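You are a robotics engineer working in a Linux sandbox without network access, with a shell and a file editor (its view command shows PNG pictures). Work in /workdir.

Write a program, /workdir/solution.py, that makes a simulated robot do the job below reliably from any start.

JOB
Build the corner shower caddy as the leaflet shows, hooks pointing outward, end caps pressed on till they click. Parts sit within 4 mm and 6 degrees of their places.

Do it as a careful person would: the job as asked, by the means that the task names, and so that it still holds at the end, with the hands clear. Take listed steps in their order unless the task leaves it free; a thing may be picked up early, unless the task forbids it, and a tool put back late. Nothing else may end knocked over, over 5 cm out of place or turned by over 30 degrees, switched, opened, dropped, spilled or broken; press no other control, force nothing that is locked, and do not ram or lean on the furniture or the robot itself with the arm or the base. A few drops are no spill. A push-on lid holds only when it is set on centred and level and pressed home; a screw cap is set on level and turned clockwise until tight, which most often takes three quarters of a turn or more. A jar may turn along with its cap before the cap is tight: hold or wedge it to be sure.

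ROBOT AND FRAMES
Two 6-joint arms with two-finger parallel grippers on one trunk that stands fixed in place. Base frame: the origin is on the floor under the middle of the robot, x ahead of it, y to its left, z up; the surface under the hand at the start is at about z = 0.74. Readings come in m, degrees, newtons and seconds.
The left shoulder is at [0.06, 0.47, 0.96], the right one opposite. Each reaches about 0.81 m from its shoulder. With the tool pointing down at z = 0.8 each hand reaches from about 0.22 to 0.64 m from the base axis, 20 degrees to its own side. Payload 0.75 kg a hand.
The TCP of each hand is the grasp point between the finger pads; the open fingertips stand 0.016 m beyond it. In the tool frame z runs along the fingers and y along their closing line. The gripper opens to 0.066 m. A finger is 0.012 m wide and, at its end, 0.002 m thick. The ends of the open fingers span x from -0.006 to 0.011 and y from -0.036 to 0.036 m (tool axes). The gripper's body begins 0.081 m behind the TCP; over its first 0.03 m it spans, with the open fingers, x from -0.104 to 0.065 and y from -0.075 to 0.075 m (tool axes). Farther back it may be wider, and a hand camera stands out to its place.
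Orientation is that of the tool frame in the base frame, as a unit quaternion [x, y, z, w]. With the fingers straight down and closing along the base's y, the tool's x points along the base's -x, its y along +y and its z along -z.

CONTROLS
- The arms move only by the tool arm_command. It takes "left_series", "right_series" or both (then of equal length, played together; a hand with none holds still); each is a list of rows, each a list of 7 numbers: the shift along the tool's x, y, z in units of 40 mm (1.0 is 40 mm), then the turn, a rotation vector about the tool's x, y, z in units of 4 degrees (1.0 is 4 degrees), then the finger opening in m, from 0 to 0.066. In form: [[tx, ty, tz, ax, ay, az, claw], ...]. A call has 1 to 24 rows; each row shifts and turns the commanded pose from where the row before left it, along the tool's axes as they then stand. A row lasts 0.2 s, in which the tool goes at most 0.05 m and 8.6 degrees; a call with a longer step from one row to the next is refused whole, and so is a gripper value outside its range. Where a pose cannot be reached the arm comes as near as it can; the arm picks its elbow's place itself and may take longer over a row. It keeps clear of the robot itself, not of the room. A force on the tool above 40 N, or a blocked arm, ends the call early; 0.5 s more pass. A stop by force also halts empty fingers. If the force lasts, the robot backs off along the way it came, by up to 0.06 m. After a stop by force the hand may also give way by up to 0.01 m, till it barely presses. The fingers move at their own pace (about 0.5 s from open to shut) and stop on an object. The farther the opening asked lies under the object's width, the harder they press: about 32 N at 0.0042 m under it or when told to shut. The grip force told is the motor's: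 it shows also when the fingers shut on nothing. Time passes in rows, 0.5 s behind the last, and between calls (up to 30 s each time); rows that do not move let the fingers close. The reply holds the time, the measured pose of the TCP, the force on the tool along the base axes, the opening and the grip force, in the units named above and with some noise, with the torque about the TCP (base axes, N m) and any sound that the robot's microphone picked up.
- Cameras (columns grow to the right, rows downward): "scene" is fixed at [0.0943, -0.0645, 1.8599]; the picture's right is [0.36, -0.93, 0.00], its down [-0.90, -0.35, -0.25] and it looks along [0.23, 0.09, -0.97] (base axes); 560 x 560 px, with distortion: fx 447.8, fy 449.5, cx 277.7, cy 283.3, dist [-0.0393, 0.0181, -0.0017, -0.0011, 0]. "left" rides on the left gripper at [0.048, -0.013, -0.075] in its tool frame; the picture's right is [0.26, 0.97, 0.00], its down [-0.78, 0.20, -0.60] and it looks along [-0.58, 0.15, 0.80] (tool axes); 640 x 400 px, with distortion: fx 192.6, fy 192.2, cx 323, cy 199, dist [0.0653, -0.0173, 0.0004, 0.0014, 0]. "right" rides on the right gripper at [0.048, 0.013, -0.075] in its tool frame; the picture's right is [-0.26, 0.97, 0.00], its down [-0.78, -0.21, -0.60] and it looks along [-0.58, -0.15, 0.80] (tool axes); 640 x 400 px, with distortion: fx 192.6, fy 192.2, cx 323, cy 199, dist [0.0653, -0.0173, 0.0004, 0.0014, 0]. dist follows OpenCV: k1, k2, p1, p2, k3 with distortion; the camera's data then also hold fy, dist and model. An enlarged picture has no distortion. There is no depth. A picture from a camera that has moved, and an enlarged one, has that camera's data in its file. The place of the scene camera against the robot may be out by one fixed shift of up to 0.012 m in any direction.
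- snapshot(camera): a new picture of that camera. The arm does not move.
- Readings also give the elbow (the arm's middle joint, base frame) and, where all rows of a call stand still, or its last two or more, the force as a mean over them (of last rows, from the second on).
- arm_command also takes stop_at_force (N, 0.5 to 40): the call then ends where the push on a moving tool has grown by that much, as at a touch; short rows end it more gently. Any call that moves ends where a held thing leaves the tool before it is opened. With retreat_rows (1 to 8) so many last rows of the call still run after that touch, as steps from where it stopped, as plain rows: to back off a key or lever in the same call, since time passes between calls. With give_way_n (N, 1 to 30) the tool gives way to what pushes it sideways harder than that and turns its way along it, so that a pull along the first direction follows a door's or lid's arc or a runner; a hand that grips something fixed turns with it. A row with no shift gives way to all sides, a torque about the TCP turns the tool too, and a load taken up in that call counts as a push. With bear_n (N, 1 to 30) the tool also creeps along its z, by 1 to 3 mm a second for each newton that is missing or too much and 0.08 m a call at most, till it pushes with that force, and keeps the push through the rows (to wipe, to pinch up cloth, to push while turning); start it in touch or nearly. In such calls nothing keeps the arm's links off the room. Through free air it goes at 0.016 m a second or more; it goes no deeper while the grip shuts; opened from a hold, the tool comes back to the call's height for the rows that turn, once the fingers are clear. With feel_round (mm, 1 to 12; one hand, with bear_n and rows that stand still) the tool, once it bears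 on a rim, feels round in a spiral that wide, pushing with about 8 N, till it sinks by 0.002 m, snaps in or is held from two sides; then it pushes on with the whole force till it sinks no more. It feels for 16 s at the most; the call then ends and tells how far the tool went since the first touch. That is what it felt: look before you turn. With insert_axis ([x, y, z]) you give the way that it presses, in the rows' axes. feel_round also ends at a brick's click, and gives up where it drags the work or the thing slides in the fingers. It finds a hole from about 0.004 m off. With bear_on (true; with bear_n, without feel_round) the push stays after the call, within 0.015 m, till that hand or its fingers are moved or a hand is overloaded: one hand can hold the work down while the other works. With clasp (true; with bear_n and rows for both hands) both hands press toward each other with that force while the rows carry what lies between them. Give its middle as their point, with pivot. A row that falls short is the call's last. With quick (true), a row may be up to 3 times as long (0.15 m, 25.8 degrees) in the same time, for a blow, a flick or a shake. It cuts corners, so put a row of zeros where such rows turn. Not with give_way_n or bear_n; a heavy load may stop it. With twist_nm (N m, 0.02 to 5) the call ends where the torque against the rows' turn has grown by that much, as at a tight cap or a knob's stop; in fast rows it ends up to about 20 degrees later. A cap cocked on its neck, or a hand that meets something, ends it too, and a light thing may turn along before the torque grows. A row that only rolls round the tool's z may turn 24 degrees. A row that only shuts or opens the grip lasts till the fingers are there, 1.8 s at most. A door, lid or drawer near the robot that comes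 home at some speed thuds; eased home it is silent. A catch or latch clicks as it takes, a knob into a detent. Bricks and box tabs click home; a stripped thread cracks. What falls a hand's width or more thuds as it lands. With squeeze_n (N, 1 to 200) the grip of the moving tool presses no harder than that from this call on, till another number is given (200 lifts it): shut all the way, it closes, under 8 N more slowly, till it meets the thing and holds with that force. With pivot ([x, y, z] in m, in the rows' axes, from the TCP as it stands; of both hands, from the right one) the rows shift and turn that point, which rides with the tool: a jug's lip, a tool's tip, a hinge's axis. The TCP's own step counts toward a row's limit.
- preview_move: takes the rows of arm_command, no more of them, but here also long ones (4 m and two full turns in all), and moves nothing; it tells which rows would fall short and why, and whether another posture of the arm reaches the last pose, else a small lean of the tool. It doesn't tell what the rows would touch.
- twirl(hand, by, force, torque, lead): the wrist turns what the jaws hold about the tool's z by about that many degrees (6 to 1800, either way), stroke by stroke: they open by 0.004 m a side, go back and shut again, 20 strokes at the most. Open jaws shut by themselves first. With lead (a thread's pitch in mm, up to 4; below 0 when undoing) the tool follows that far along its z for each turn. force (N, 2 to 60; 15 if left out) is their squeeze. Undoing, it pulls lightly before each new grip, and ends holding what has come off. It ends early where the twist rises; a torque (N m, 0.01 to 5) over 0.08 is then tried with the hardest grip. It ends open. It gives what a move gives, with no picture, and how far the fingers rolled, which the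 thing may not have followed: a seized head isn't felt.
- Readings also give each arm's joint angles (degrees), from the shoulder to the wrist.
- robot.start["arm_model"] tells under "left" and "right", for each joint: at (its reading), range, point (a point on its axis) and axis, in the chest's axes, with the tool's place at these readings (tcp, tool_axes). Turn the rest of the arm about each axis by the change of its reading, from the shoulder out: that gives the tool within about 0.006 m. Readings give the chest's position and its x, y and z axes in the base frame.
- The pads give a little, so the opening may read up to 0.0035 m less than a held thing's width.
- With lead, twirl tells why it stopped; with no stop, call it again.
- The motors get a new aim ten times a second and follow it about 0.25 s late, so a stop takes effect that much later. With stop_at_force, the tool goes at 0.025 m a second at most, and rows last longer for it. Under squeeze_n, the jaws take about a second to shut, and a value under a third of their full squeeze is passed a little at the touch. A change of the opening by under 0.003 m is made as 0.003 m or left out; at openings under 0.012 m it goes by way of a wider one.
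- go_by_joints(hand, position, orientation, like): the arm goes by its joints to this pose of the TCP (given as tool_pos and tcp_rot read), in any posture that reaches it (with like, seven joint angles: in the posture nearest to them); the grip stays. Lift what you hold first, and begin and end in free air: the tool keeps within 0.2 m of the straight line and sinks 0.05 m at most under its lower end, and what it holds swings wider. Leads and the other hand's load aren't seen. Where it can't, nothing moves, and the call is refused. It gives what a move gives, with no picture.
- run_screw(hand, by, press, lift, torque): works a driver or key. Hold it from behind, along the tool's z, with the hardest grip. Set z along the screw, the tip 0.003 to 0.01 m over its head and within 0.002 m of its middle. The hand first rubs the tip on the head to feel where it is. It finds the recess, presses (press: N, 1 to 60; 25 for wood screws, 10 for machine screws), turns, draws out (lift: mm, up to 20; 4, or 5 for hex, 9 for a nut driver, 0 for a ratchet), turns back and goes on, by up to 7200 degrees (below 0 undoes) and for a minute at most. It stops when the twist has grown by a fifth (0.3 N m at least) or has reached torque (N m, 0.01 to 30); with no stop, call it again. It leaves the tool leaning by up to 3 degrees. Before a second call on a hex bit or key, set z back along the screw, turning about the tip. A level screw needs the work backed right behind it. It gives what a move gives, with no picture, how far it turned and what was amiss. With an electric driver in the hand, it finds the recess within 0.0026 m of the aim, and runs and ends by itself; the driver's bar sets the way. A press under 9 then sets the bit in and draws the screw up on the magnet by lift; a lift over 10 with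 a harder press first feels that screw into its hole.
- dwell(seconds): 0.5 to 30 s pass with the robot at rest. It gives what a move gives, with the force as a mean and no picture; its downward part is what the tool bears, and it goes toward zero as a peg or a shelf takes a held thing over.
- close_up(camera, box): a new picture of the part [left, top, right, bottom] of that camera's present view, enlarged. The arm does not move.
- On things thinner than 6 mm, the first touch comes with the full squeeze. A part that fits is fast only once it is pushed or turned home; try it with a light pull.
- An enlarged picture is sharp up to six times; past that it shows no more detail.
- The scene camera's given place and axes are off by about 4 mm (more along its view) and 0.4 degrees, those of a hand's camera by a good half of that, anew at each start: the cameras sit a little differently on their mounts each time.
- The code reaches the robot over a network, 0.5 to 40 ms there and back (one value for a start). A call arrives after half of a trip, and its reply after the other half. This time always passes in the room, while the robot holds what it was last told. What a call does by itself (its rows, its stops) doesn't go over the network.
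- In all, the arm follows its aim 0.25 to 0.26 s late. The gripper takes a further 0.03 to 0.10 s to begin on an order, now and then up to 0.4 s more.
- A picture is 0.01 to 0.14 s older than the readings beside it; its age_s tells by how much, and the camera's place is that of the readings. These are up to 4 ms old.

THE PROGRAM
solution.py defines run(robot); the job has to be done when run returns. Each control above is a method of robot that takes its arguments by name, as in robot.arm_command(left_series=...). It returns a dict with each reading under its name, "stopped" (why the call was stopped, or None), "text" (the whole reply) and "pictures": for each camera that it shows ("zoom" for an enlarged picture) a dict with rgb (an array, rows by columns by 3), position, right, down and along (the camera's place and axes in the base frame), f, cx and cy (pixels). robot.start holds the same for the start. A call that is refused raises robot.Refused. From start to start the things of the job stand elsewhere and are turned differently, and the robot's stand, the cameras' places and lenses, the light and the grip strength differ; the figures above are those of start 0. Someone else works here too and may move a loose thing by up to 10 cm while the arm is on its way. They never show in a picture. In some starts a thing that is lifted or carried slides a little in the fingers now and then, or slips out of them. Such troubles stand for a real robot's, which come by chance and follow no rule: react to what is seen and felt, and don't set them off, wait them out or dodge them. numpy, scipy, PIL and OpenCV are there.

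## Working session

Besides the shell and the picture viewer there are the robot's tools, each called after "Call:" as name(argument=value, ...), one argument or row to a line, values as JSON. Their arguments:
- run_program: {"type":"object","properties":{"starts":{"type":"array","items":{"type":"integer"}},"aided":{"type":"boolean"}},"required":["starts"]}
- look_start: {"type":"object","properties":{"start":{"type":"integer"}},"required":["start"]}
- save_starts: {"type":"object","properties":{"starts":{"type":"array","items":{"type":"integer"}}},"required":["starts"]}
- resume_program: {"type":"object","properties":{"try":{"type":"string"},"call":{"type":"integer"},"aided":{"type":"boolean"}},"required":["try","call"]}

Start 0 reads:
t: 0.0
left_tool_pos: [0.3188, 0.1518, 1.0282]
left_tcp_rot: [0.002, 1.0, 0.007, -0.004]
left_wrist_force: [-0.1, -0.2, -0.1]
left_wrist_torque: [-0.05, 0.01, 0.02]
left_grip_width: 0.066
left_gripper_force: 0.0
left_joint angles: [50.9, 10.7, 0.0, 82.3, -0.1, 88.0, 50.6]
left_elbow: [0.132, 0.3812, 1.2438]
right_tool_pos: [0.387, -0.1528, 0.9499]
right_tcp_rot: [-0.003, 1.0, -0.005, -0.006]
right_wrist_force: [-0.5, -0.6, -0.1]
right_wrist_torque: [0.06, -0.02, 0.01]
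right_grip_width: 0.066
right_gripper_force: 0.0
right_joint angles: [44.1, 21.8, 0.0, 81.1, 0.0, 78.1, 43.8]
right_elbow: [0.1791, -0.3541, 1.2171]
chest position: [0.0, -0.0, 0.9601]
chest axes: [[1.0, -0.0002, 0.0], [0.0002, 1.0, 0.0], [0.0, 0.0, 1.0]]
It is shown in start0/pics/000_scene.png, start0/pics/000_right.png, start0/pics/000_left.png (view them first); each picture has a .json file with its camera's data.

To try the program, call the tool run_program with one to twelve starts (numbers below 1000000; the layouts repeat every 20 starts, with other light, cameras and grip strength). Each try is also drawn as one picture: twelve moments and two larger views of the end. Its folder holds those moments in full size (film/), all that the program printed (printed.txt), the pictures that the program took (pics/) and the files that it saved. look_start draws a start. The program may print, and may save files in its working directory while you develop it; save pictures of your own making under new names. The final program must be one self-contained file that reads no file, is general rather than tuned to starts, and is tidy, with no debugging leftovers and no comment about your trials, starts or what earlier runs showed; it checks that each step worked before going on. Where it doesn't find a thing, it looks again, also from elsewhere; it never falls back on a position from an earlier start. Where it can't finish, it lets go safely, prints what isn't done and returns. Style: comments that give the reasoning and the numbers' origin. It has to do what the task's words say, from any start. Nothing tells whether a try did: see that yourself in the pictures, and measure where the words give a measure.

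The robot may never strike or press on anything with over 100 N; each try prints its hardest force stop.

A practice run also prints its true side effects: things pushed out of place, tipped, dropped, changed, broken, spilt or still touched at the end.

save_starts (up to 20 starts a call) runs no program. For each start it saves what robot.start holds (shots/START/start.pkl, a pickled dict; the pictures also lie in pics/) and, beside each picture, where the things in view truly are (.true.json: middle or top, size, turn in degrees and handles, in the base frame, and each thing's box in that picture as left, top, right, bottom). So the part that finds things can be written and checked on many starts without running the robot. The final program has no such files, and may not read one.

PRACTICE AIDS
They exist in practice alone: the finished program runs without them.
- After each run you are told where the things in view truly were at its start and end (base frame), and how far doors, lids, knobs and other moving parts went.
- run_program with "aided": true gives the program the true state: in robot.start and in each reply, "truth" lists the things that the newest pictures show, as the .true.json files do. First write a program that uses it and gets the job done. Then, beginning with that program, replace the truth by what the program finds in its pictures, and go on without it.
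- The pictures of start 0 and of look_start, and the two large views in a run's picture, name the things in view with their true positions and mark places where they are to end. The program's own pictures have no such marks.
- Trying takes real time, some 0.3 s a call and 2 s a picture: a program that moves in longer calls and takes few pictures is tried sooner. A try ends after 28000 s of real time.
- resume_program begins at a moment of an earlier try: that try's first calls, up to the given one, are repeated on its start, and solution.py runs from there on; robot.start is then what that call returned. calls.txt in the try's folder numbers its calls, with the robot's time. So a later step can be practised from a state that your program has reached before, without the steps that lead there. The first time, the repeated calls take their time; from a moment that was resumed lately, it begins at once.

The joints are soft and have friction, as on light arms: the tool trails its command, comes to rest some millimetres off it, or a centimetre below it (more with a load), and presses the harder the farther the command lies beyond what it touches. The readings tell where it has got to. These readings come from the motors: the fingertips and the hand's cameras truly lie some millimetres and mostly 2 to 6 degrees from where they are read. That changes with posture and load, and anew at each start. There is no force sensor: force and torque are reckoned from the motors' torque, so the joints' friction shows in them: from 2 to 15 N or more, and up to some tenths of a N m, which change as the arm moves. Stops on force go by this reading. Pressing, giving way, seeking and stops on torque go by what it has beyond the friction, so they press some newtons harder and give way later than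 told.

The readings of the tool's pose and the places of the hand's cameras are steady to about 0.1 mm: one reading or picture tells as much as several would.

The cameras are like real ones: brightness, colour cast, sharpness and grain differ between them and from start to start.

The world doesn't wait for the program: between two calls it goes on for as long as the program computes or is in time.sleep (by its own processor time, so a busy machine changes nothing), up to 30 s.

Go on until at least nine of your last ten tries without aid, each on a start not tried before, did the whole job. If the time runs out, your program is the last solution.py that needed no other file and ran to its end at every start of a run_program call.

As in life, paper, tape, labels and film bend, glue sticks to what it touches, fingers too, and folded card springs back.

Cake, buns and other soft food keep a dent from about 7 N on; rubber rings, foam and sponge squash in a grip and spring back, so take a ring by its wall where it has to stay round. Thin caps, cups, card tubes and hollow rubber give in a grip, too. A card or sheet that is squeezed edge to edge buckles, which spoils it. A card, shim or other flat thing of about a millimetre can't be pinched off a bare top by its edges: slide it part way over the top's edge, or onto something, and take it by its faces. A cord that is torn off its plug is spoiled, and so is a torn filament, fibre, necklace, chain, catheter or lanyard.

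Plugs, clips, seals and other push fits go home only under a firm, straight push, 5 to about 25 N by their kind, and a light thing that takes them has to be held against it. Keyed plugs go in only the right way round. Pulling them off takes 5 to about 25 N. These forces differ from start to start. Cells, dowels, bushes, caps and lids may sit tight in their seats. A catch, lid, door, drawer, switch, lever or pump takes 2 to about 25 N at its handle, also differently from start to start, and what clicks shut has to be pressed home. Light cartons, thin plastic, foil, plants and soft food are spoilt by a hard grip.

```bash
cd /workdir; ls -laR . | head -50; cat start0/pics/*.json
```

```text
.:
total 16
drwxr-xr-x  4 agent agent 4096 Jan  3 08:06 .
drwxr-xr-x 22 root  root  4096 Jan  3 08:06 ..
drwxr-xr-x  2 agent agent 4096 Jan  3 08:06 pics
drwxr-xr-x  3 agent agent 4096 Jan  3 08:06 start0

./pics:
total 8
drwxr-xr-x 2 agent agent 4096 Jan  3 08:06 .
drwxr-xr-x 4 agent agent 4096 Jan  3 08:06 ..

./start0:
total 12
drwxr-xr-x 3 agent agent 4096 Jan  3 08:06 .
drwxr-xr-x 4 agent agent 4096 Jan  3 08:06 ..
drwxr-xr-x 2 agent agent 4096 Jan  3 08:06 pics

./start0/pics:
total 1124
drwxr-xr-x 2 agent agent   4096 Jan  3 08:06 .
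drwxr-xr-x 3 agent agent   4096 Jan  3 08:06 ..
-rw-r--r-- 1 agent agent    276 Jan  1  1970 000_left.json
-rw-r--r-- 1 agent agent 360930 Jan  1  1970 000_left.png
-rw-r--r-- 1 agent agent    279 Jan  1  1970 000_right.json
-rw-r--r-- 1 agent agent 311644 Jan  1  1970 000_right.png
-rw-r--r-- 1 agent agent    279 Jan  1  1970 000_scene.json
-rw-r--r-- 1 agent agent 448433 Jan  1  1970 000_scene.png
{"position": [0.2718, 0.1381, 1.1041], "right": [-0.2529, 0.9673, 0.0167], "down": [0.7823, 0.1943, 0.5919], "along": [0.5693, 0.1628, -0.8058], "f": 192.6, "cx": 323.0, "cy": 199.0, "fy": 192.2, "dist": [0.0653, -0.0173, 0.0004, 0.0014, 0], "model": "radial", "age_s": 0.019}{"position": [0.3397, -0.1396, 1.0253], "right": [0.2502, 0.9681, -0.0133], "down": [0.7842, -0.1946, 0.5892], "along": [0.5678, -0.1578, -0.8079], "f": 192.6, "cx": 323.0, "cy": 199.0, "fy": 192.2, "dist": [0.0653, -0.0173, 0.0004, 0.0014, 0], "model": "radial", "age_s": 0.022}{"position": [0.0943, -0.0645, 1.8599], "right": [0.3614, -0.9324, 0.0], "down": [-0.9035, -0.3503, -0.2469], "along": [0.2302, 0.0892, -0.9691], "f": 447.8, "cx": 277.7, "cy": 283.3, "fy": 449.5, "dist": [-0.0393, 0.0181, -0.0017, -0.0011, 0], "model": "radial", "age_s": 0.045}
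```

View /workdir/start0/pics/000_scene.png

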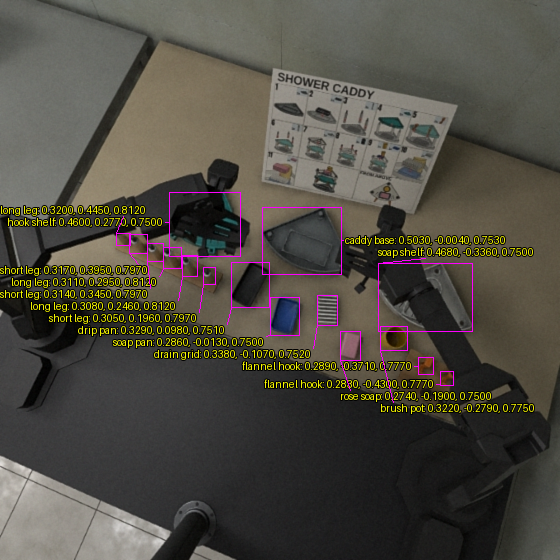

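View /workdir/start0/pics/000_right.png

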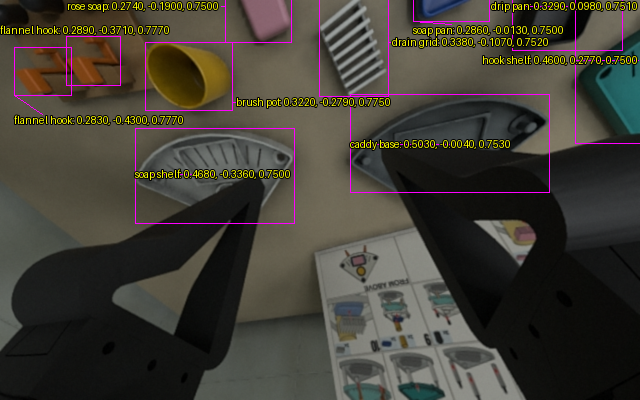

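View /workdir/start0/pics/000_left.png

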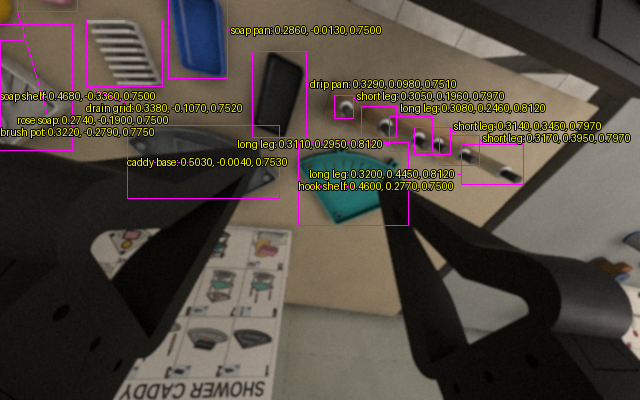

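Call:
save_starts(
  starts=[0,1,2,3,4,5,6,7,8,9,10,11,12,13,14,15,16,17,18,19],
)

```text
shots/0: start.pkl, pics/000_scene.true.json, pics/000_right.true.json, pics/000_left.true.json
shots/1: start.pkl, pics/000_scene.true.json, pics/000_right.true.json, pics/000_left.true.json
shots/2: start.pkl, pics/000_scene.true.json, pics/000_right.true.json, pics/000_left.true.json
shots/3: start.pkl, pics/000_scene.true.json, pics/000_right.true.json, pics/000_left.true.json
shots/4: start.pkl, pics/000_scene.true.json, pics/000_right.true.json, pics/000_left.true.json
shots/5: start.pkl, pics/000_scene.true.json, pics/000_right.true.json, pics/000_left.true.json
shots/6: start.pkl, pics/000_scene.true.json, pics/000_right.true.json, pics/000_left.true.json
shots/7: start.pkl, pics/000_scene.true.json, pics/000_right.true.json, pics/000_left.true.json
shots/8: start.pkl, pics/000_scene.true.json, pics/000_right.true.json, pics/000_left.true.json
shots/9: start.pkl, pics/000_scene.true.json, pics/000_right.true.json, pics/000_left.true.json
shots/10: start.pkl, pics/000_scene.true.json, pics/000_right.true.json, pics/000_left.true.json
shots/11: start.pkl, pics/000_scene.true.json, pics/000_right.true.json, pics/000_left.true.json
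shots/12: start.pkl, pics/000_scene.true.json, pics/000_right.true.json, pics/000_left.true.json
shots/13: start.pkl, pics/000_scene.true.json, pics/000_right.true.json, pics/000_left.true.json
shots/14: start.pkl, pics/000_scene.true.json, pics/000_right.true.json, pics/000_left.true.json
shots/15: start.pkl, pics/000_scene.true.json, pics/000_right.true.json, pics/000_left.true.json
shots/16: start.pkl, pics/000_scene.true.json, pics/000_right.true.json, pics/000_left.true.json
shots/17: start.pkl, pics/000_scene.true.json, pics/000_right.true.json, pics/000_left.true.json
shots/18: start.pkl, pics/000_scene.true.json, pics/000_right.true.json, pics/000_left.true.json
shots/19: start.pkl, pics/000_scene.true.json, pics/000_right.true.json, pics/000_left.true.json
```

```bash
cd /workdir; nproc; free -g; python3 -c "
import numpy, scipy, cv2, PIL; print(numpy.__version__, scipy.__version__, cv2.__version__, PIL.__version__)"; python3 --version; pip list 2>/dev/null | head -50
```

```text
2
               total        used        free      shared  buff/cache   available
Mem:               3           0           3           0           0           3
Swap:              0           0           0
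2.3.5 1.16.1 4.12.0 12.3.0
Python 3.13.15
```

```bash
cd /workdir; cat shots/0/pics/000_scene.true.json; echo; python3 -c "
import pickle
s=pickle.load(open('shots/0/start.pkl','rb'))
for k,v in s.items():
    if k=='pictures':
        for c,p in v.items():
            print(c,{a:(b.shape if hasattr(b,'shape') else b) for a,b in p.items()})
    else: print(k,v)
"
python3 -c "
from PIL import Image
W=Image.new('RGB',(560*3,400*3))
for i in range(9):
    W.paste(Image.open(f'shots/{i}/pics/000_scene.png').crop((0,50,560,450)),(560*(i%3),400*(i//3)))
W.save('pics/m0.png')
W=Image.new('RGB',(560*3,400*4))
for i in range(11):
    W.paste(Image.open(f'shots/{i+9}/pics/000_scene.png').crop((0,50,560,450)),(560*(i%3),400*(i//3)))
W.save('pics/m1.png')
"
```

```text
{"time_s": 0.0, "things": [{"name": "caddy base", "centre": [0.503, -0.004, 0.753], "size": [0.255, 0.177, 0.026], "yaw": -91.0, "tilt": 0, "foot_top_z": [0.74, 0.766], "box": [262, 207, 341, 274]}, {"name": "hook shelf", "centre": [0.46, 0.277, 0.75], "size": [0.255, 0.186, 0.02], "yaw": -91.0, "tilt": 0, "foot_top_z": [0.74, 0.76], "box": [169, 192, 240, 256]}, {"name": "soap shelf", "centre": [0.468, -0.336, 0.75], "size": [0.255, 0.177, 0.02], "yaw": -93.0, "tilt": 0, "foot_top_z": [0.74, 0.76], "box": [378, 263, 472, 331]}, {"name": "long leg", "centre": [0.32, 0.445, 0.812], "size": [0.02, 0.02, 0.124], "yaw": -93.0, "tilt": 0, "foot_top_z": [0.75, 0.874], "box": [116, 233, 130, 245]}, {"name": "short leg", "centre": [0.317, 0.395, 0.797], "size": [0.02, 0.02, 0.094], "yaw": -93.0, "tilt": 0, "foot_top_z": [0.75, 0.844], "box": [129, 234, 147, 253]}, {"name": "long leg", "centre": [0.311, 0.295, 0.812], "size": [0.02, 0.02, 0.124], "yaw": -93.0, "tilt": 0, "foot_top_z": [0.75, 0.874], "box": [163, 247, 181, 268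]}, {"name": "short leg", "centre": [0.314, 0.345, 0.797], "size": [0.02, 0.02, 0.094], "yaw": -93.0, "tilt": 0, "foot_top_z": [0.75, 0.844], "box": [147, 243, 163, 261]}, {"name": "long leg", "centre": [0.308, 0.246, 0.812], "size": [0.02, 0.02, 0.124], "yaw": -93.0, "tilt": 0, "foot_top_z": [0.75, 0.874], "box": [182, 255, 197, 276]}, {"name": "short leg", "centre": [0.305, 0.196, 0.797], "size": [0.02, 0.02, 0.094], "yaw": -93.0, "tilt": 0, "foot_top_z": [0.75, 0.844], "box": [203, 267, 215, 284]}, {"name": "flannel hook", "centre": [0.289, -0.371, 0.777], "size": [0.014, 0.04, 0.046], "yaw": -95.0, "tilt": 2, "foot_top_z": [0.753, 0.8], "box": [418, 357, 433, 374]}, {"name": "flannel hook", "centre": [0.283, -0.43, 0.777], "size": [0.014, 0.04, 0.046], "yaw": -95.0, "tilt": 2, "foot_top_z": [0.753, 0.8], "box": [440, 371, 453, 385]}, {"name": "drip pan", "centre": [0.329, 0.098, 0.751], "size": [0.11, 0.056, 0.022], "yaw": -6.0, "tilt": 0, "foot_top_z": [0.74, 0.762], "box": [231, 262, 269, 307]}, {"name": "soap pan", "centre": [0.286, -0.013, 0.75], "size": [0.085, 0.056, 0.02], "yaw": 5.0, "tilt": 0, "foot_top_z": [0.74, 0.76], "box": [270, 297, 299, 335]}, {"name": "drain grid", "centre": [0.338, -0.107, 0.752], "size": [0.07, 0.046, 0.025], "yaw": 17.0, "tilt": 0, "foot_top_z": [0.74, 0.765], "box": [317, 295, 337, 325]}, {"name": "rose soap", "centre": [0.274, -0.19, 0.75], "size": [0.062, 0.04, 0.02], "yaw": 5.0, "tilt": 0, "foot_top_z": [0.74, 0.76], "box": [340, 331, 360, 360]}, {"name": "brush pot", "centre": [0.322, -0.279, 0.775], "size": [0.052, 0.052, 0.07], "yaw": -80.0, "tilt": 0, "foot_top_z": [0.74, 0.81], "box": [380, 326, 407, 350]}]}
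stopped None
text t: 0.0
left_tool_pos: [0.3188, 0.1518, 1.0282]
left_tcp_rot: [0.002, 1.0, 0.007, -0.004]
left_wrist_force: [-0.1, -0.2, -0.1]
left_wrist_torque: [-0.05, 0.01, 0.02]
left_grip_width: 0.066
left_gripper_force: 0.0
left_joint angles: [50.9, 10.7, 0.0, 82.3, -0.1, 88.0, 50.6]
left_elbow: [0.132, 0.3812, 1.2438]
right_tool_pos: [0.387, -0.1528, 0.9499]
right_tcp_rot: [-0.003, 1.0, -0.005, -0.006]
right_wrist_force: [-0.5, -0.6, -0.1]
right_wrist_torque: [0.06, -0.02, 0.01]
right_grip_width: 0.066
right_gripper_force: 0.0
right_joint angles: [44.1, 21.8, 0.0, 81.1, 0.0, 78.1, 43.8]
right_elbow: [0.1791, -0.3541, 1.2171]
chest position: [0.0, -0.0, 0.9601]
chest axes: [[1.0, -0.0002, 0.0], [0.0002, 1.0, 0.0], [0.0, 0.0, 1.0]]
t 0.0
left_tool_pos [0.3188, 0.1518, 1.0282]
left_tcp_rot [0.002, 1.0, 0.007, -0.004]
left_wrist_force [-0.1, -0.2, -0.1]
left_wrist_torque [-0.05, 0.01, 0.02]
left_grip_width 0.066
left_gripper_force 0.0
left_joint angles [50.9, 10.7, 0.0, 82.3, -0.1, 88.0, 50.6]
left_elbow [0.132, 0.3812, 1.2438]
right_tool_pos [0.387, -0.1528, 0.9499]
right_tcp_rot [-0.003, 1.0, -0.005, -0.006]
right_wrist_force [-0.5, -0.6, -0.1]
right_wrist_torque [0.06, -0.02, 0.01]
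right_grip_width 0.066
right_gripper_force 0.0
right_joint angles [44.1, 21.8, 0.0, 81.1, 0.0, 78.1, 43.8]
right_elbow [0.1791, -0.3541, 1.2171]
chest position [0.0, -0.0, 0.9601]
chest axes [[1.0, -0.0002, 0.0], [0.0002, 1.0, 0.0], [0.0, 0.0, 1.0]]
scene {'position': (3,), 'right': (3,), 'down': (3,), 'along': (3,), 'f': 447.8, 'cx': 277.7, 'cy': 283.3, 'fy': 449.5, 'dist': (5,), 'model': 'radial', 'age_s': 0.045, 'rgb': (560, 560, 3)}
right {'position': (3,), 'right': (3,), 'down': (3,), 'along': (3,), 'f': 192.6, 'cx': 323.0, 'cy': 199.0, 'fy': 192.2, 'dist': (5,), 'model': 'radial', 'age_s': 0.022, 'rgb': (400, 640, 3)}
left {'position': (3,), 'right': (3,), 'down': (3,), 'along': (3,), 'f': 192.6, 'cx': 323.0, 'cy': 199.0, 'fy': 192.2, 'dist': (5,), 'model': 'radial', 'age_s': 0.019, 'rgb': (400, 640, 3)}
arm_model {'left': {'at': [50.9, 10.67, 0.0, 82.33, -0.06, 88.0, 50.63], 'range': [[-175.0, 175.0], [-104.0, 70.0], [0.0, 0.0], [2.0, 178.0], [-175.0, 175.0], [-105.0, 126.0], [-175.0, 175.0]], 'point': [[0.06, 0.47, -0.048], [0.06, 0.47, 0.0], [0.06, 0.47, 0.0], [0.1319, 0.3815, 0.2838], [0.2579, 0.2265, 0.2733], [0.3209, 0.149, 0.2681], [0.3198, 0.1505, 0.1634]], 'axis': [[0.0, 0.0, -1.0], [0.7761, 0.6306, 0.0], [0.0, 0.0, 0.0], [0.7761, 0.6306, 0.0], [-0.6298, 0.775, 0.0523], [0.7761, 0.6306, 0.0011], [0.0102, -0.0142, 0.9998]], 'slides': [False, False, False, False, False, False, False], 'tcp': [0.3189, 0.1518, 0.0684], 'tool_axes': [[-0.9999, 0.004, 0.0094], [0.0041, 0.9999, 0.0142], [-0.0094, 0.0142, -0.9999]]}, 'right': {'at': [44.13, 21.76, 0.0, 81.14, 0.05, 78.06, 43.8], 'range': [[-175.0, 175.0], [-104.0, 70.0], [0.0, 0.0], [2.0, 178.0], [-175.0, 175.0], [-105.0, 126.0], [-175.0, 175.0]], 'point': [[0.06, -0.47, -0.0481], [0.06, -0.47, 0.0], [0.06, -0.47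, 0.0], [0.1795, -0.3541, 0.2565], [0.3195, -0.2183, 0.2119], [0.3894, -0.1504, 0.1896], [0.3881, -0.1516, 0.0848]], 'axis': [[0.0, 0.0, 1.0], [-0.6963, 0.7178, 0.0], [0.0, 0.0, 0.0], [-0.6963, 0.7178, 0.0], [0.6997, 0.6787, -0.2232], [-0.6961, 0.7179, 0.0008], [-0.0126, -0.0111, -0.9999]], 'slides': [False, False, False, False, False, False, False], 'tcp': [0.387, -0.1527, -0.0101], 'tool_axes': [[-0.9999, -0.0046, 0.0118], [-0.0047, 0.9999, -0.011], [-0.0118, -0.0111, -0.9999]]}}
```

View /workdir/pics/m0.png

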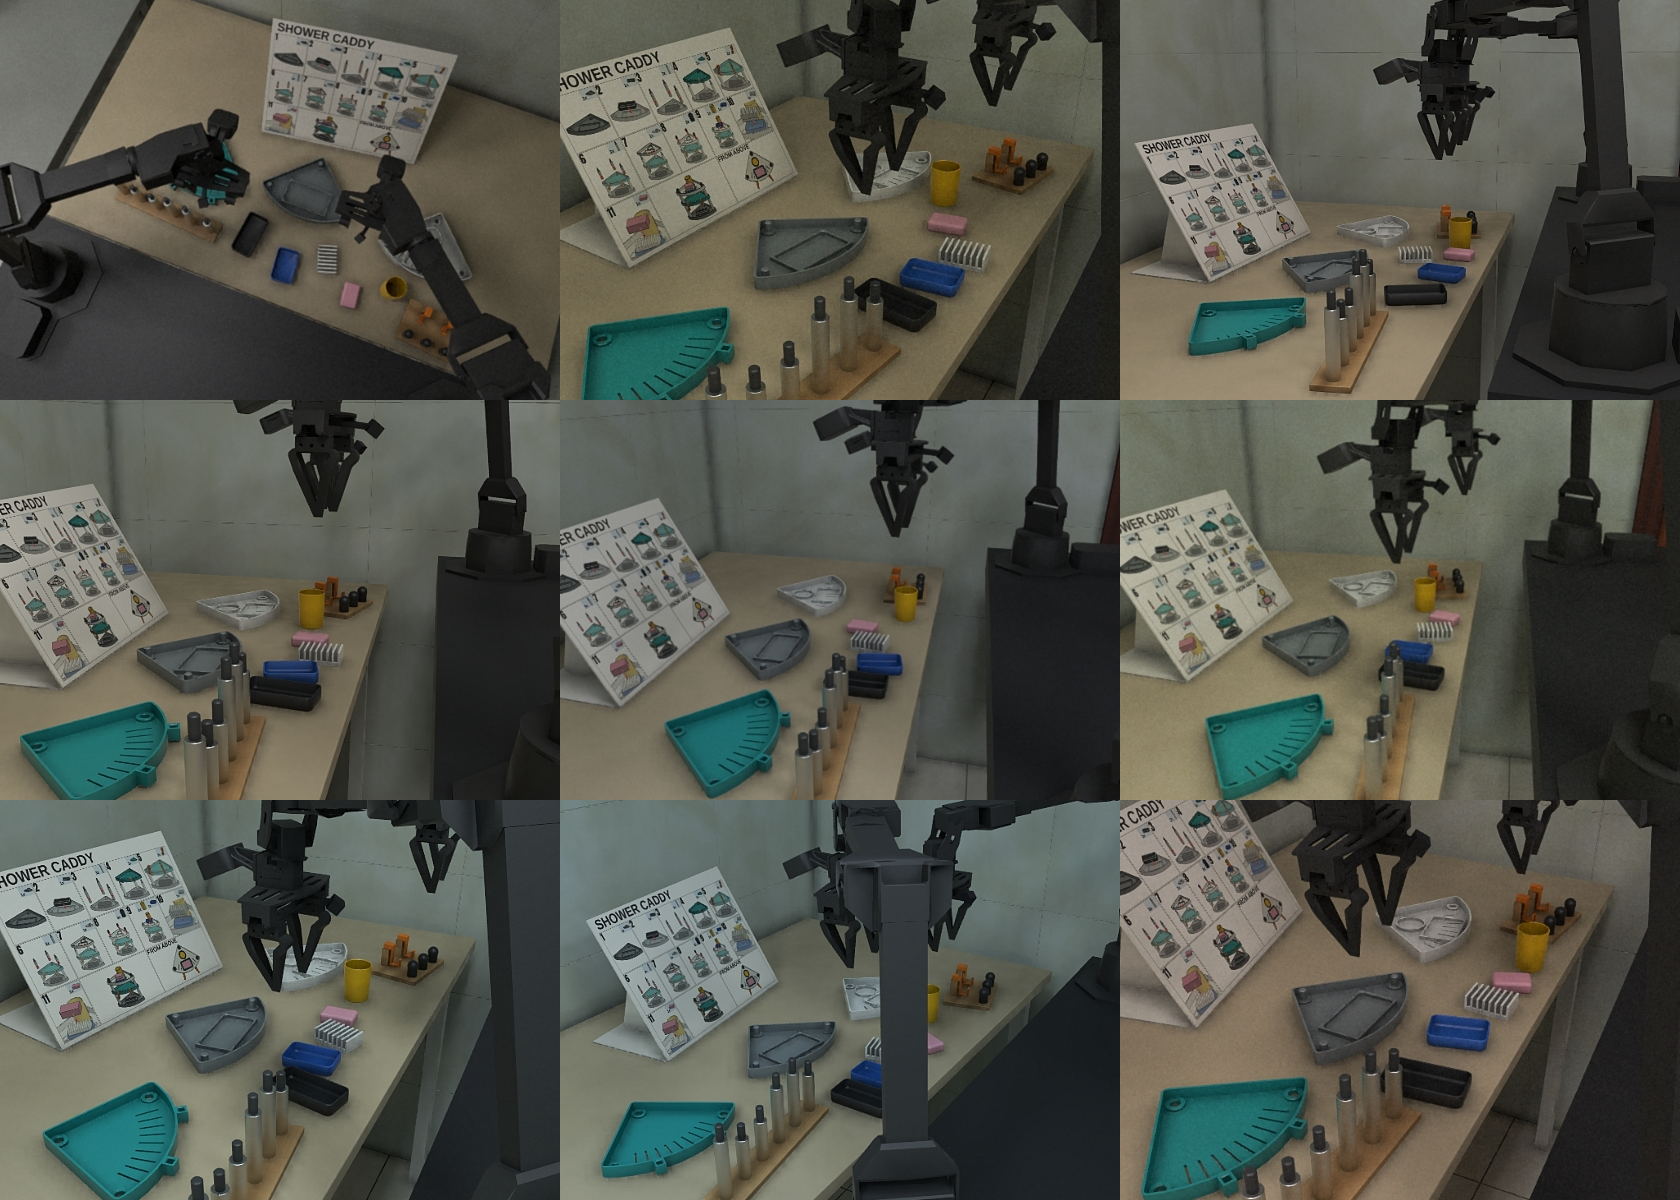

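View /workdir/pics/m1.png

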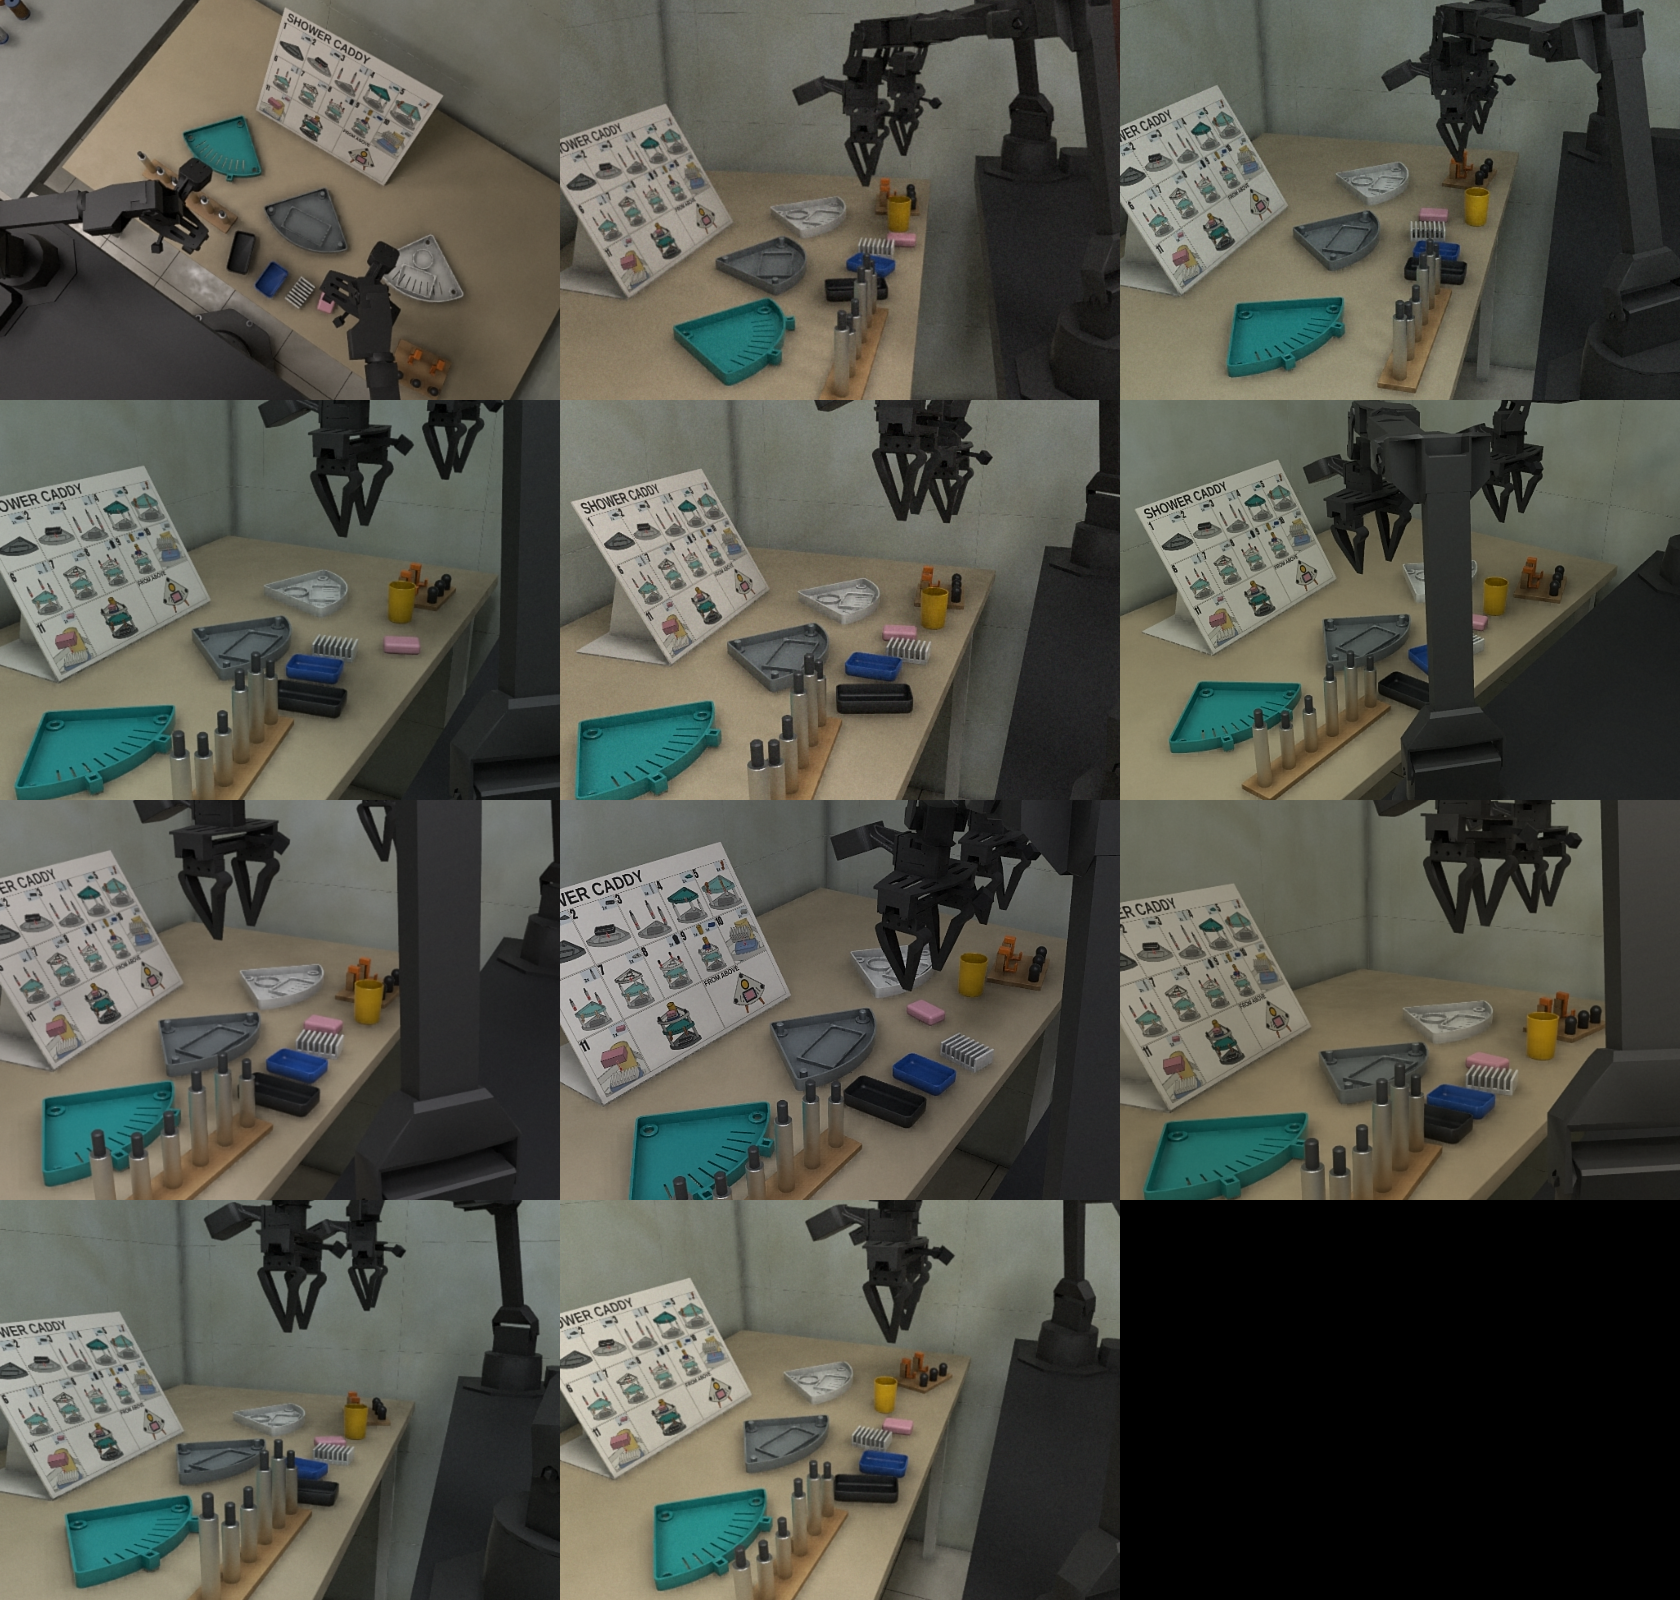

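```bash
cd /workdir; cat > tab.py <<'E'
import json,pickle,numpy as np
from collections import defaultdict
D=defaultdict(list)
for i in range(20):
    s=pickle.load(open(f'shots/{i}/start.pkl','rb'))
    p=s['pictures']['scene']
    print(i,p['position'],p['along'],p['f'],s['pictures']['left']['f'],s['pictures']['right']['f'],s['pictures']['left']['rgb'].shape,s['left_tool_pos'],s['right_tool_pos'],s['chest position'])
    seen=set()
    for c in ['scene','left','right']:
        for t in json.load(open(f'shots/{i}/pics/000_{c}.true.json'))['things']:
            k=(t['name'],tuple(t.get('centre',t.get('top',[]))))
            if k in seen: continue
            seen.add(k); D[t['name']].append(list(k[1])+[t['yaw']]+t['size'])
np.set_printoptions(precision=3,suppress=True,linewidth=200)
for n,v in D.items():
    v=np.array(v); print(n,len(v),v.min(0),v.max(0))
E
python3 tab.py
cat > solution.py <<'E'
import numpy as np
def run(robot):
    print(robot.start.get('truth'))
    for box in [(265,70,365,170),(355,80,455,180),(255,130,345,220),(335,130,435,230),(255,195,345,285),(385,335,465,415)]:
        r=robot.close_up(camera='scene',box=list(box))
        print(r['text'],{k:(v if k!='rgb' else v.shape) for k,v in r['pictures']['zoom'].items()})
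E
```

```text
0 [ 0.0943 -0.0645  1.8599] [ 0.2302  0.0892 -0.9691] 447.8 192.6 192.6 (400, 640, 3) [0.3188, 0.1518, 1.0282] [0.387, -0.1528, 0.9499] [0.0, -0.0, 0.9601]
1 [0.0746 0.7852 1.2924] [ 0.4338 -0.7636 -0.4782] 698.9 192.6 192.6 (400, 640, 3) [0.3802, 0.1716, 0.995] [0.3347, -0.1086, 1.0189] [-0.0001, 0.0, 0.9601]
2 [0.0877 1.2674 1.1709] [ 0.2605 -0.9363 -0.2355] 721.7 192.6 192.6 (400, 640, 3) [0.3194, 0.1507, 1.0249] [0.3376, -0.1003, 1.0172] [0.0, -0.0, 0.9602]
3 [0.1948 0.9065 1.118 ] [ 0.2151 -0.9293 -0.3003] 656.6 192.6 192.6 (400, 640, 3) [0.3198, 0.1498, 1.0349] [0.373, -0.1856, 1.0038] [0.0, -0.0, 0.9599]
4 [0.2283 0.853  1.2241] [ 0.2244 -0.8805 -0.4176] 529.7 192.6 192.6 (400, 640, 3) [0.3197, 0.1505, 1.0664] [0.3653, -0.2006, 1.0145] [0.0001, -0.0001, 0.96]
5 [0.2286 0.9104 1.1978] [ 0.1753 -0.8994 -0.4004] 539.4 192.6 192.6 (400, 640, 3) [0.3736, 0.1851, 1.0087] [0.317, -0.1551, 1.0457] [0.0001, 0.0001, 0.9601]
6 [0.084  0.8277 1.2963] [ 0.3735 -0.7892 -0.4874] 661.9 192.6 192.6 (400, 640, 3) [0.3843, 0.1618, 0.981] [0.2765, -0.0807, 1.0474] [0.0, -0.0, 0.9599]
7 [-0.2014  0.9728  1.4349] [ 0.4987 -0.7324 -0.4635] 721.7 192.6 192.6 (400, 640, 3) [0.3251, 0.1375, 1.0575] [0.3264, -0.1324, 0.9971] [0.0001, 0.0, 0.9599]
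8 [0.0953 0.7549 1.299 ] [ 0.3645 -0.7501 -0.5517] 701.5 192.6 192.6 (400, 640, 3) [0.3944, 0.2115, 1.0097] [0.3309, -0.121, 0.989] [0.0, 0.0, 0.9601]
9 [ 0.2764 -0.1075  1.8944] [ 0.162   0.1104 -0.9806] 436.4 192.6 192.6 (400, 640, 3) [0.319, 0.1524, 1.0567] [0.3994, -0.2059, 0.9855] [-0.0002, -0.0002, 0.9601]
10 [0.2614 1.2252 1.2946] [ 0.1324 -0.9281 -0.348 ] 721.7 192.6 192.6 (400, 640, 3) [0.3774, 0.1778, 1.0011] [0.333, -0.1114, 0.9802] [0.0, 0.0001, 0.96]
11 [0.1718 1.2075 1.3751] [ 0.2148 -0.882  -0.4194] 721.7 192.6 192.6 (400, 640, 3) [0.3363, 0.1047, 1.0081] [0.3299, -0.123, 0.9871] [0.0001, -0.0001, 0.96]
12 [0.0339 0.8479 1.2124] [ 0.4381 -0.8128 -0.3839] 669.0 192.6 192.6 (400, 640, 3) [0.3218, 0.1439, 1.041] [0.275, -0.0869, 1.0731] [0.0001, -0.0, 0.96]
13 [0.1516 0.8471 1.1811] [ 0.3115 -0.8712 -0.3793] 618.6 192.6 192.6 (400, 640, 3) [0.3137, 0.1632, 1.0516] [0.3244, -0.137, 0.9925] [0.0001, 0.0, 0.9599]
14 [-0.2251  0.9786  1.4132] [ 0.5128 -0.7226 -0.4635] 721.7 192.6 192.6 (400, 640, 3) [0.3723, 0.1888, 1.0235] [0.3227, -0.1423, 1.0205] [-0.0001, 0.0001, 0.9599]
15 [0.0098 0.8075 1.2095] [ 0.4078 -0.8192 -0.4033] 656.9 192.6 192.6 (400, 640, 3) [0.3674, 0.1968, 1.0303] [0.2779, -0.0769, 1.076] [-0.0002, -0.0001, 0.9601]
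16 [0.0322 0.7561 1.3102] [ 0.4802 -0.7222 -0.4979] 660.8 192.6 192.6 (400, 640, 3) [0.319, 0.1517, 1.0103] [0.3382, -0.0947, 1.002] [-0.0001, 0.0001, 0.9599]
17 [0.0108 0.7961 1.136 ] [ 0.4994 -0.8135 -0.2981] 711.9 192.6 192.6 (400, 640, 3) [0.3273, 0.1324, 1.0314] [0.3725, -0.1862, 1.013] [-0.0001, -0.0001, 0.9602]
18 [0.1526 0.877  1.0852] [ 0.3156 -0.9101 -0.2686] 552.5 192.6 192.6 (400, 640, 3) [0.3639, 0.2045, 1.0312] [0.3308, -0.121, 1.0393] [0.0001, 0.0, 0.9599]
19 [0.1604 0.8317 1.2602] [ 0.2981 -0.837  -0.459 ] 535.7 192.6 192.6 (400, 640, 3) [0.3094, 0.1716, 1.0687] [0.375, -0.1823, 1.0157] [-0.0, 0.0, 0.9601]
caddy base 20 [   0.503   -0.061    0.753 -105.       0.255    0.177    0.026] [  0.614  -0.002   0.753 -81.      0.255   0.177   0.026]
hook shelf 20 [   0.46     0.247    0.75  -114.       0.255    0.186    0.02 ] [  0.629   0.323   0.75  -64.      0.255   0.186   0.02 ]
soap shelf 20 [   0.468   -0.374    0.75  -100.       0.255    0.177    0.02 ] [  0.635  -0.322   0.75  -67.      0.255   0.177   0.02 ]
long leg 60 [   0.308    0.18     0.812 -100.       0.02     0.02     0.124] [  0.428   0.447   0.812 -80.      0.02    0.02    0.124]
short leg 60 [   0.305    0.13     0.797 -100.       0.02     0.02     0.094] [  0.43    0.398   0.797 -80.      0.02    0.02    0.094]
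flannel hook 40 [   0.283   -0.499    0.777 -110.       0.014    0.04     0.046] [  0.43   -0.367   0.777 -72.      0.014   0.04    0.046]
drip pan 20 [  0.329   0.052   0.751 -12.      0.11    0.056   0.022] [ 0.412  0.103  0.751 21.     0.11   0.056  0.022]
soap pan 20 [  0.286  -0.055   0.75  -25.      0.085   0.056   0.02 ] [ 0.441 -0.009  0.75  15.     0.085  0.056  0.02 ]
drain grid 20 [  0.338  -0.166   0.752 -16.      0.07    0.046   0.025] [ 0.444 -0.093  0.752 20.     0.07   0.046  0.025]
rose soap 20 [  0.274  -0.198   0.75  -25.      0.062   0.04    0.02 ] [ 0.471 -0.168  0.75  27.     0.062  0.04   0.02 ]
brush pot 20 [   0.322   -0.333    0.775 -117.       0.052    0.052    0.07 ] [  0.472  -0.203   0.775 -53.      0.052   0.052   0.07 ]
```

Call:
run_program(
  starts=[0],
  aided=true,
)

```text
start 0: the program ran to its end; ended at 0 s after 6 calls; force stops 0; side effects: none; picture: runs/002_start0/film.png
truly, at the start (base frame, m): caddy base middle [0.503, -0.004, 0.753], turned -91.0 degrees; hook shelf middle [0.46, 0.277, 0.75], turned -91.0 degrees; soap shelf middle [0.468, -0.336, 0.75], turned -93.0 degrees; long leg middle [0.32, 0.445, 0.812], turned -93.0 degrees; short leg middle [0.317, 0.395, 0.797], turned -93.0 degrees; long leg middle [0.311, 0.295, 0.812], turned -93.0 degrees; short leg middle [0.314, 0.345, 0.797], turned -93.0 degrees; long leg middle [0.308, 0.246, 0.812], turned -93.0 degrees; short leg middle [0.305, 0.196, 0.797], turned -93.0 degrees; flannel hook middle [0.289, -0.371, 0.777], turned -95.0 degrees; flannel hook middle [0.283, -0.43, 0.777], turned -95.0 degrees; drip pan middle [0.329, 0.098, 0.751], turned -6.0 degrees; soap pan middle [0.286, -0.013, 0.75], turned 5.0 degrees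; drain grid middle [0.338, -0.107, 0.752], turned 17.0 degrees; rose soap middle [0.274, -0.19, 0.75], turned 5.0 degrees; brush pot middle [0.322, -0.279, 0.775], turned -80.0 degrees
truly, at the end (base frame, m): caddy base middle [0.503, -0.004, 0.753], turned -91.0 degrees; hook shelf middle [0.46, 0.277, 0.75], turned -91.0 degrees; soap shelf middle [0.468, -0.336, 0.75], turned -93.0 degrees; long leg middle [0.32, 0.445, 0.812], turned -93.0 degrees; short leg middle [0.317, 0.395, 0.797], turned -93.0 degrees; long leg middle [0.311, 0.295, 0.812], turned -93.0 degrees; short leg middle [0.314, 0.345, 0.797], turned -93.0 degrees; long leg middle [0.308, 0.246, 0.812], turned -93.0 degrees; short leg middle [0.305, 0.196, 0.797], turned -93.0 degrees; flannel hook middle [0.289, -0.371, 0.777], turned -95.0 degrees; flannel hook middle [0.283, -0.43, 0.777], turned -95.0 degrees; drip pan middle [0.329, 0.098, 0.751], turned -6.0 degrees; soap pan middle [0.286, -0.013, 0.75], turned 5.0 degrees; drain grid middle [0.338, -0.107, 0.752], turned 17.0 degrees; rose soap middle [0.274, -0.19, 0.75], turned 5.0 degrees; brush pot middle [0.322, -0.279, 0.775], turned -80.0 degrees
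 [0.329, 0.098, 0.751], 'size': [0.11, 0.056, 0.022], 'yaw': -6.0, 'tilt': 0, 'foot_top_z': [0.74, 0.762]}, {'name': 'soap pan', 'centre': [0.286, -0.013, 0.75], 'size': [0.085, 0.056, 0.02], 'yaw': 5.0, 'tilt': 0, 'foot_top_z': [0.74, 0.76]}, {'name': 'drain grid', 'centre': [0.338, -0.107, 0.752], 'size': [0.07, 0.046, 0.025], 'yaw': 17.0, 'tilt': 0, 'foot_top_z': [0.74, 0.765]}, {'name': 'rose soap', 'centre': [0.274, -0.19, 0.75], 'size': [0.062, 0.04, 0.02], 'yaw': 5.0, 'tilt': 0, 'foot_top_z': [0.74, 0.76]}, {'name': 'brush pot', 'centre': [0.322, -0.279, 0.775], 'size': [0.052, 0.052, 0.07], 'yaw': -80.0, 'tilt': 0, 'foot_top_z': [0.74, 0.81]}]
5.55 times; it has an f, cx and cy of its own {'position': array([ 0.0943, -0.0645,  1.8599]), 'right': array([ 0.3614, -0.9324,  0.    ]), 'down': array([-0.9035, -0.3503, -0.2469]), 'along': array([ 0.2302,  0.0892, -0.9691]), 'f': 2483.2, 'cx': 70.7, 'cy': 1186.6, 'age_s': 0.039, 'rgb': (560, 560, 3)}
5.49 times; it has an f, cx and cy of its own {'position': array([ 0.0943, -0.0645,  1.8599]), 'right': array([ 0.3614, -0.9324,  0.    ]), 'down': array([-0.9035, -0.3503, -0.2469]), 'along': array([ 0.2302,  0.0892, -0.9691]), 'f': 2459.0, 'cx': -425.8, 'cy': 1124.7, 'age_s': 0.023, 'rgb': (560, 560, 3)}
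6.20 times; it has an f, cx and cy of its own {'position': array([ 0.0943, -0.0645,  1.8599]), 'right': array([ 0.3614, -0.9324,  0.    ]), 'down': array([-0.9035, -0.3503, -0.2469]), 'along': array([ 0.2302,  0.0892, -0.9691]), 'f': 2774.9, 'cx': 140.7, 'cy': 950.4, 'age_s': 0.039, 'rgb': (560, 560, 3)}
5.53 times; it has an f, cx and cy of its own {'position': array([ 0.0943, -0.0645,  1.8599]), 'right': array([ 0.3614, -0.9324,  0.    ]), 'down': array([-0.9035, -0.3503, -0.2469]), 'along': array([ 0.2302,  0.0892, -0.9691]), 'f': 2475.1, 'cx': -317.2, 'cy': 851.8, 'age_s': 0.046, 'rgb': (560, 560, 3)}
6.21 times; it has an f, cx and cy of its own {'position': array([ 0.0943, -0.0645,  1.8599]), 'right': array([ 0.3614, -0.9324,  0.    ]), 'down': array([-0.9035, -0.3503, -0.2469]), 'along': array([ 0.2302,  0.0892, -0.9691]), 'f': 2780.0, 'cx': 140.9, 'cy': 548.0, 'age_s': 0.03, 'rgb': (560, 560, 3)}
6.84 times; it has an f, cx and cy of its own {'position': array([ 0.0943, -0.0645,  1.8599]), 'right': array([ 0.3614, -0.9324,  0.    ]), 'down': array([-0.9035, -0.3503, -0.2469]), 'along': array([ 0.2302,  0.0892, -0.9691]), 'f': 3064.4, 'cx': -737.1, 'cy': -351.9, 'age_s': 0.027, 'rgb': (560, 560, 3)}
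```

```bash
cd /workdir; ls -R runs | head -60; cat > solution.py <<'E'
import numpy as np
def run(robot):
    for y in (90,170,250):
      for x in (0,80,150):
        r=robot.close_up(camera='scene',box=[x,y,x+93,y+93])
    for box in [(205,195,320,310),(335,125,435,225),(280,130,380,230),(65,290,225,450),(280,190,440,350),(200,270,300,370)]:
        r=robot.close_up(camera='scene',box=list(box))
E
cat > mont.py <<'E'
import sys
from PIL import Image, ImageDraw
def mont(files,out,cols=3,scale=1.0,label=True):
    ims=[Image.open(f).convert('RGB') for f in files]
    ims=[i.resize((int(i.width*scale),int(i.height*scale)),Image.LANCZOS) for i in ims]
    w=max(i.width for i in ims);h=max(i.height for i in ims)
    rows=(len(ims)+cols-1)//cols
    W=Image.new('RGB',(w*cols,h*rows))
    d=ImageDraw.Draw(W)
    for k,i in enumerate(ims):
        W.paste(i,(w*(k%cols),h*(k//cols)))
        if label: d.text((w*(k%cols)+3,h*(k//cols)+3),files[k].split('/')[-1],fill=(255,255,0))
    W.save(out)
if __name__=='__main__':
    mont(sys.argv[4:],sys.argv[1],int(sys.argv[2]),float(sys.argv[3]))
E
```

```text
runs:
002_start0

runs/002_start0:
calls.txt
film
film.png
pics
printed.txt
solution.py

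runs/002_start0/film:
00_0s.png
01_0s.png
02_0s.png
03_0s.png
04_0s.png
05_0s.png
06_0s.png
07_0s.png
08_0s.png
09_0s.png
10_0s.png
11_0s.png

runs/002_start0/pics:
000_left.json
000_left.png
000_right.json
000_right.png
000_scene.json
000_scene.png
001_zoom.json
001_zoom.png
002_zoom.json
002_zoom.png
003_zoom.json
003_zoom.png
004_zoom.json
004_zoom.png
005_zoom.json
005_zoom.png
006_zoom.json
006_zoom.png
```

Call:
run_program(
  starts=[16],
  aided=true,
)

```text
start 16: the program ran to its end; ended at 1 s after 15 calls; force stops 0; side effects: none; picture: runs/003_start16/film.png
truly, at the start (base frame, m): caddy base middle [0.574, -0.011, 0.753], turned -84.0 degrees; hook shelf middle [0.56, 0.297, 0.75], turned -90.0 degrees; soap shelf middle [0.623, -0.336, 0.75], turned -87.0 degrees; long leg middle [0.42, 0.435, 0.812], turned -93.0 degrees; short leg middle [0.417, 0.385, 0.797], turned -93.0 degrees; long leg middle [0.413, 0.285, 0.812], turned -93.0 degrees; short leg middle [0.415, 0.335, 0.797], turned -93.0 degrees; long leg middle [0.41, 0.235, 0.812], turned -93.0 degrees; short leg middle [0.408, 0.185, 0.797], turned -93.0 degrees; flannel hook middle [0.412, -0.436, 0.777], turned -79.0 degrees; flannel hook middle [0.423, -0.495, 0.777], turned -79.0 degrees; drip pan middle [0.4, 0.073, 0.751], turned 0.0 degrees; soap pan middle [0.385, -0.02, 0.75], turned -7.0 degrees; drain grid middle [0.355, -0.11, 0.752], turned -15.0 degrees; rose soap middle [0.471, -0.197, 0.75], turned -18.0 degrees; brush pot middle [0.444, -0.333, 0.775], turned -107.0 degrees
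truly, at the end (base frame, m): caddy base middle [0.574, -0.011, 0.753], turned -84.0 degrees; hook shelf middle [0.56, 0.297, 0.75], turned -90.0 degrees; soap shelf middle [0.623, -0.336, 0.75], turned -87.0 degrees; long leg middle [0.42, 0.435, 0.812], turned -93.0 degrees; short leg middle [0.417, 0.385, 0.797], turned -93.0 degrees; long leg middle [0.413, 0.285, 0.812], turned -93.0 degrees; short leg middle [0.415, 0.335, 0.797], turned -93.0 degrees; long leg middle [0.41, 0.235, 0.812], turned -93.0 degrees; short leg middle [0.408, 0.185, 0.797], turned -93.0 degrees; flannel hook middle [0.412, -0.436, 0.777], turned -79.0 degrees; flannel hook middle [0.423, -0.495, 0.777], turned -79.0 degrees; drip pan middle [0.4, 0.073, 0.751], turned 0.0 degrees; soap pan middle [0.385, -0.02, 0.75], turned -7.0 degrees; drain grid middle [0.355, -0.11, 0.752], turned -15.0 degrees; rose soap middle [0.471, -0.197, 0.75], turned -18.0 degrees; brush pot middle [0.444, -0.333, 0.775], turned -107.0 degrees
```

```bash
cd /workdir; python3 mont.py pics/m0.png 2 1.4 runs/002_start0/pics/00[1-4]_zoom.png; python3 mont.py pics/m1.png 3 1 runs/003_start16/pics/00[1-9]_zoom.png;  python3 mont.py pics/m2.png 3 1 runs/003_start16/pics/01[0-5]_zoom.png
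```

```text
(no output)
```

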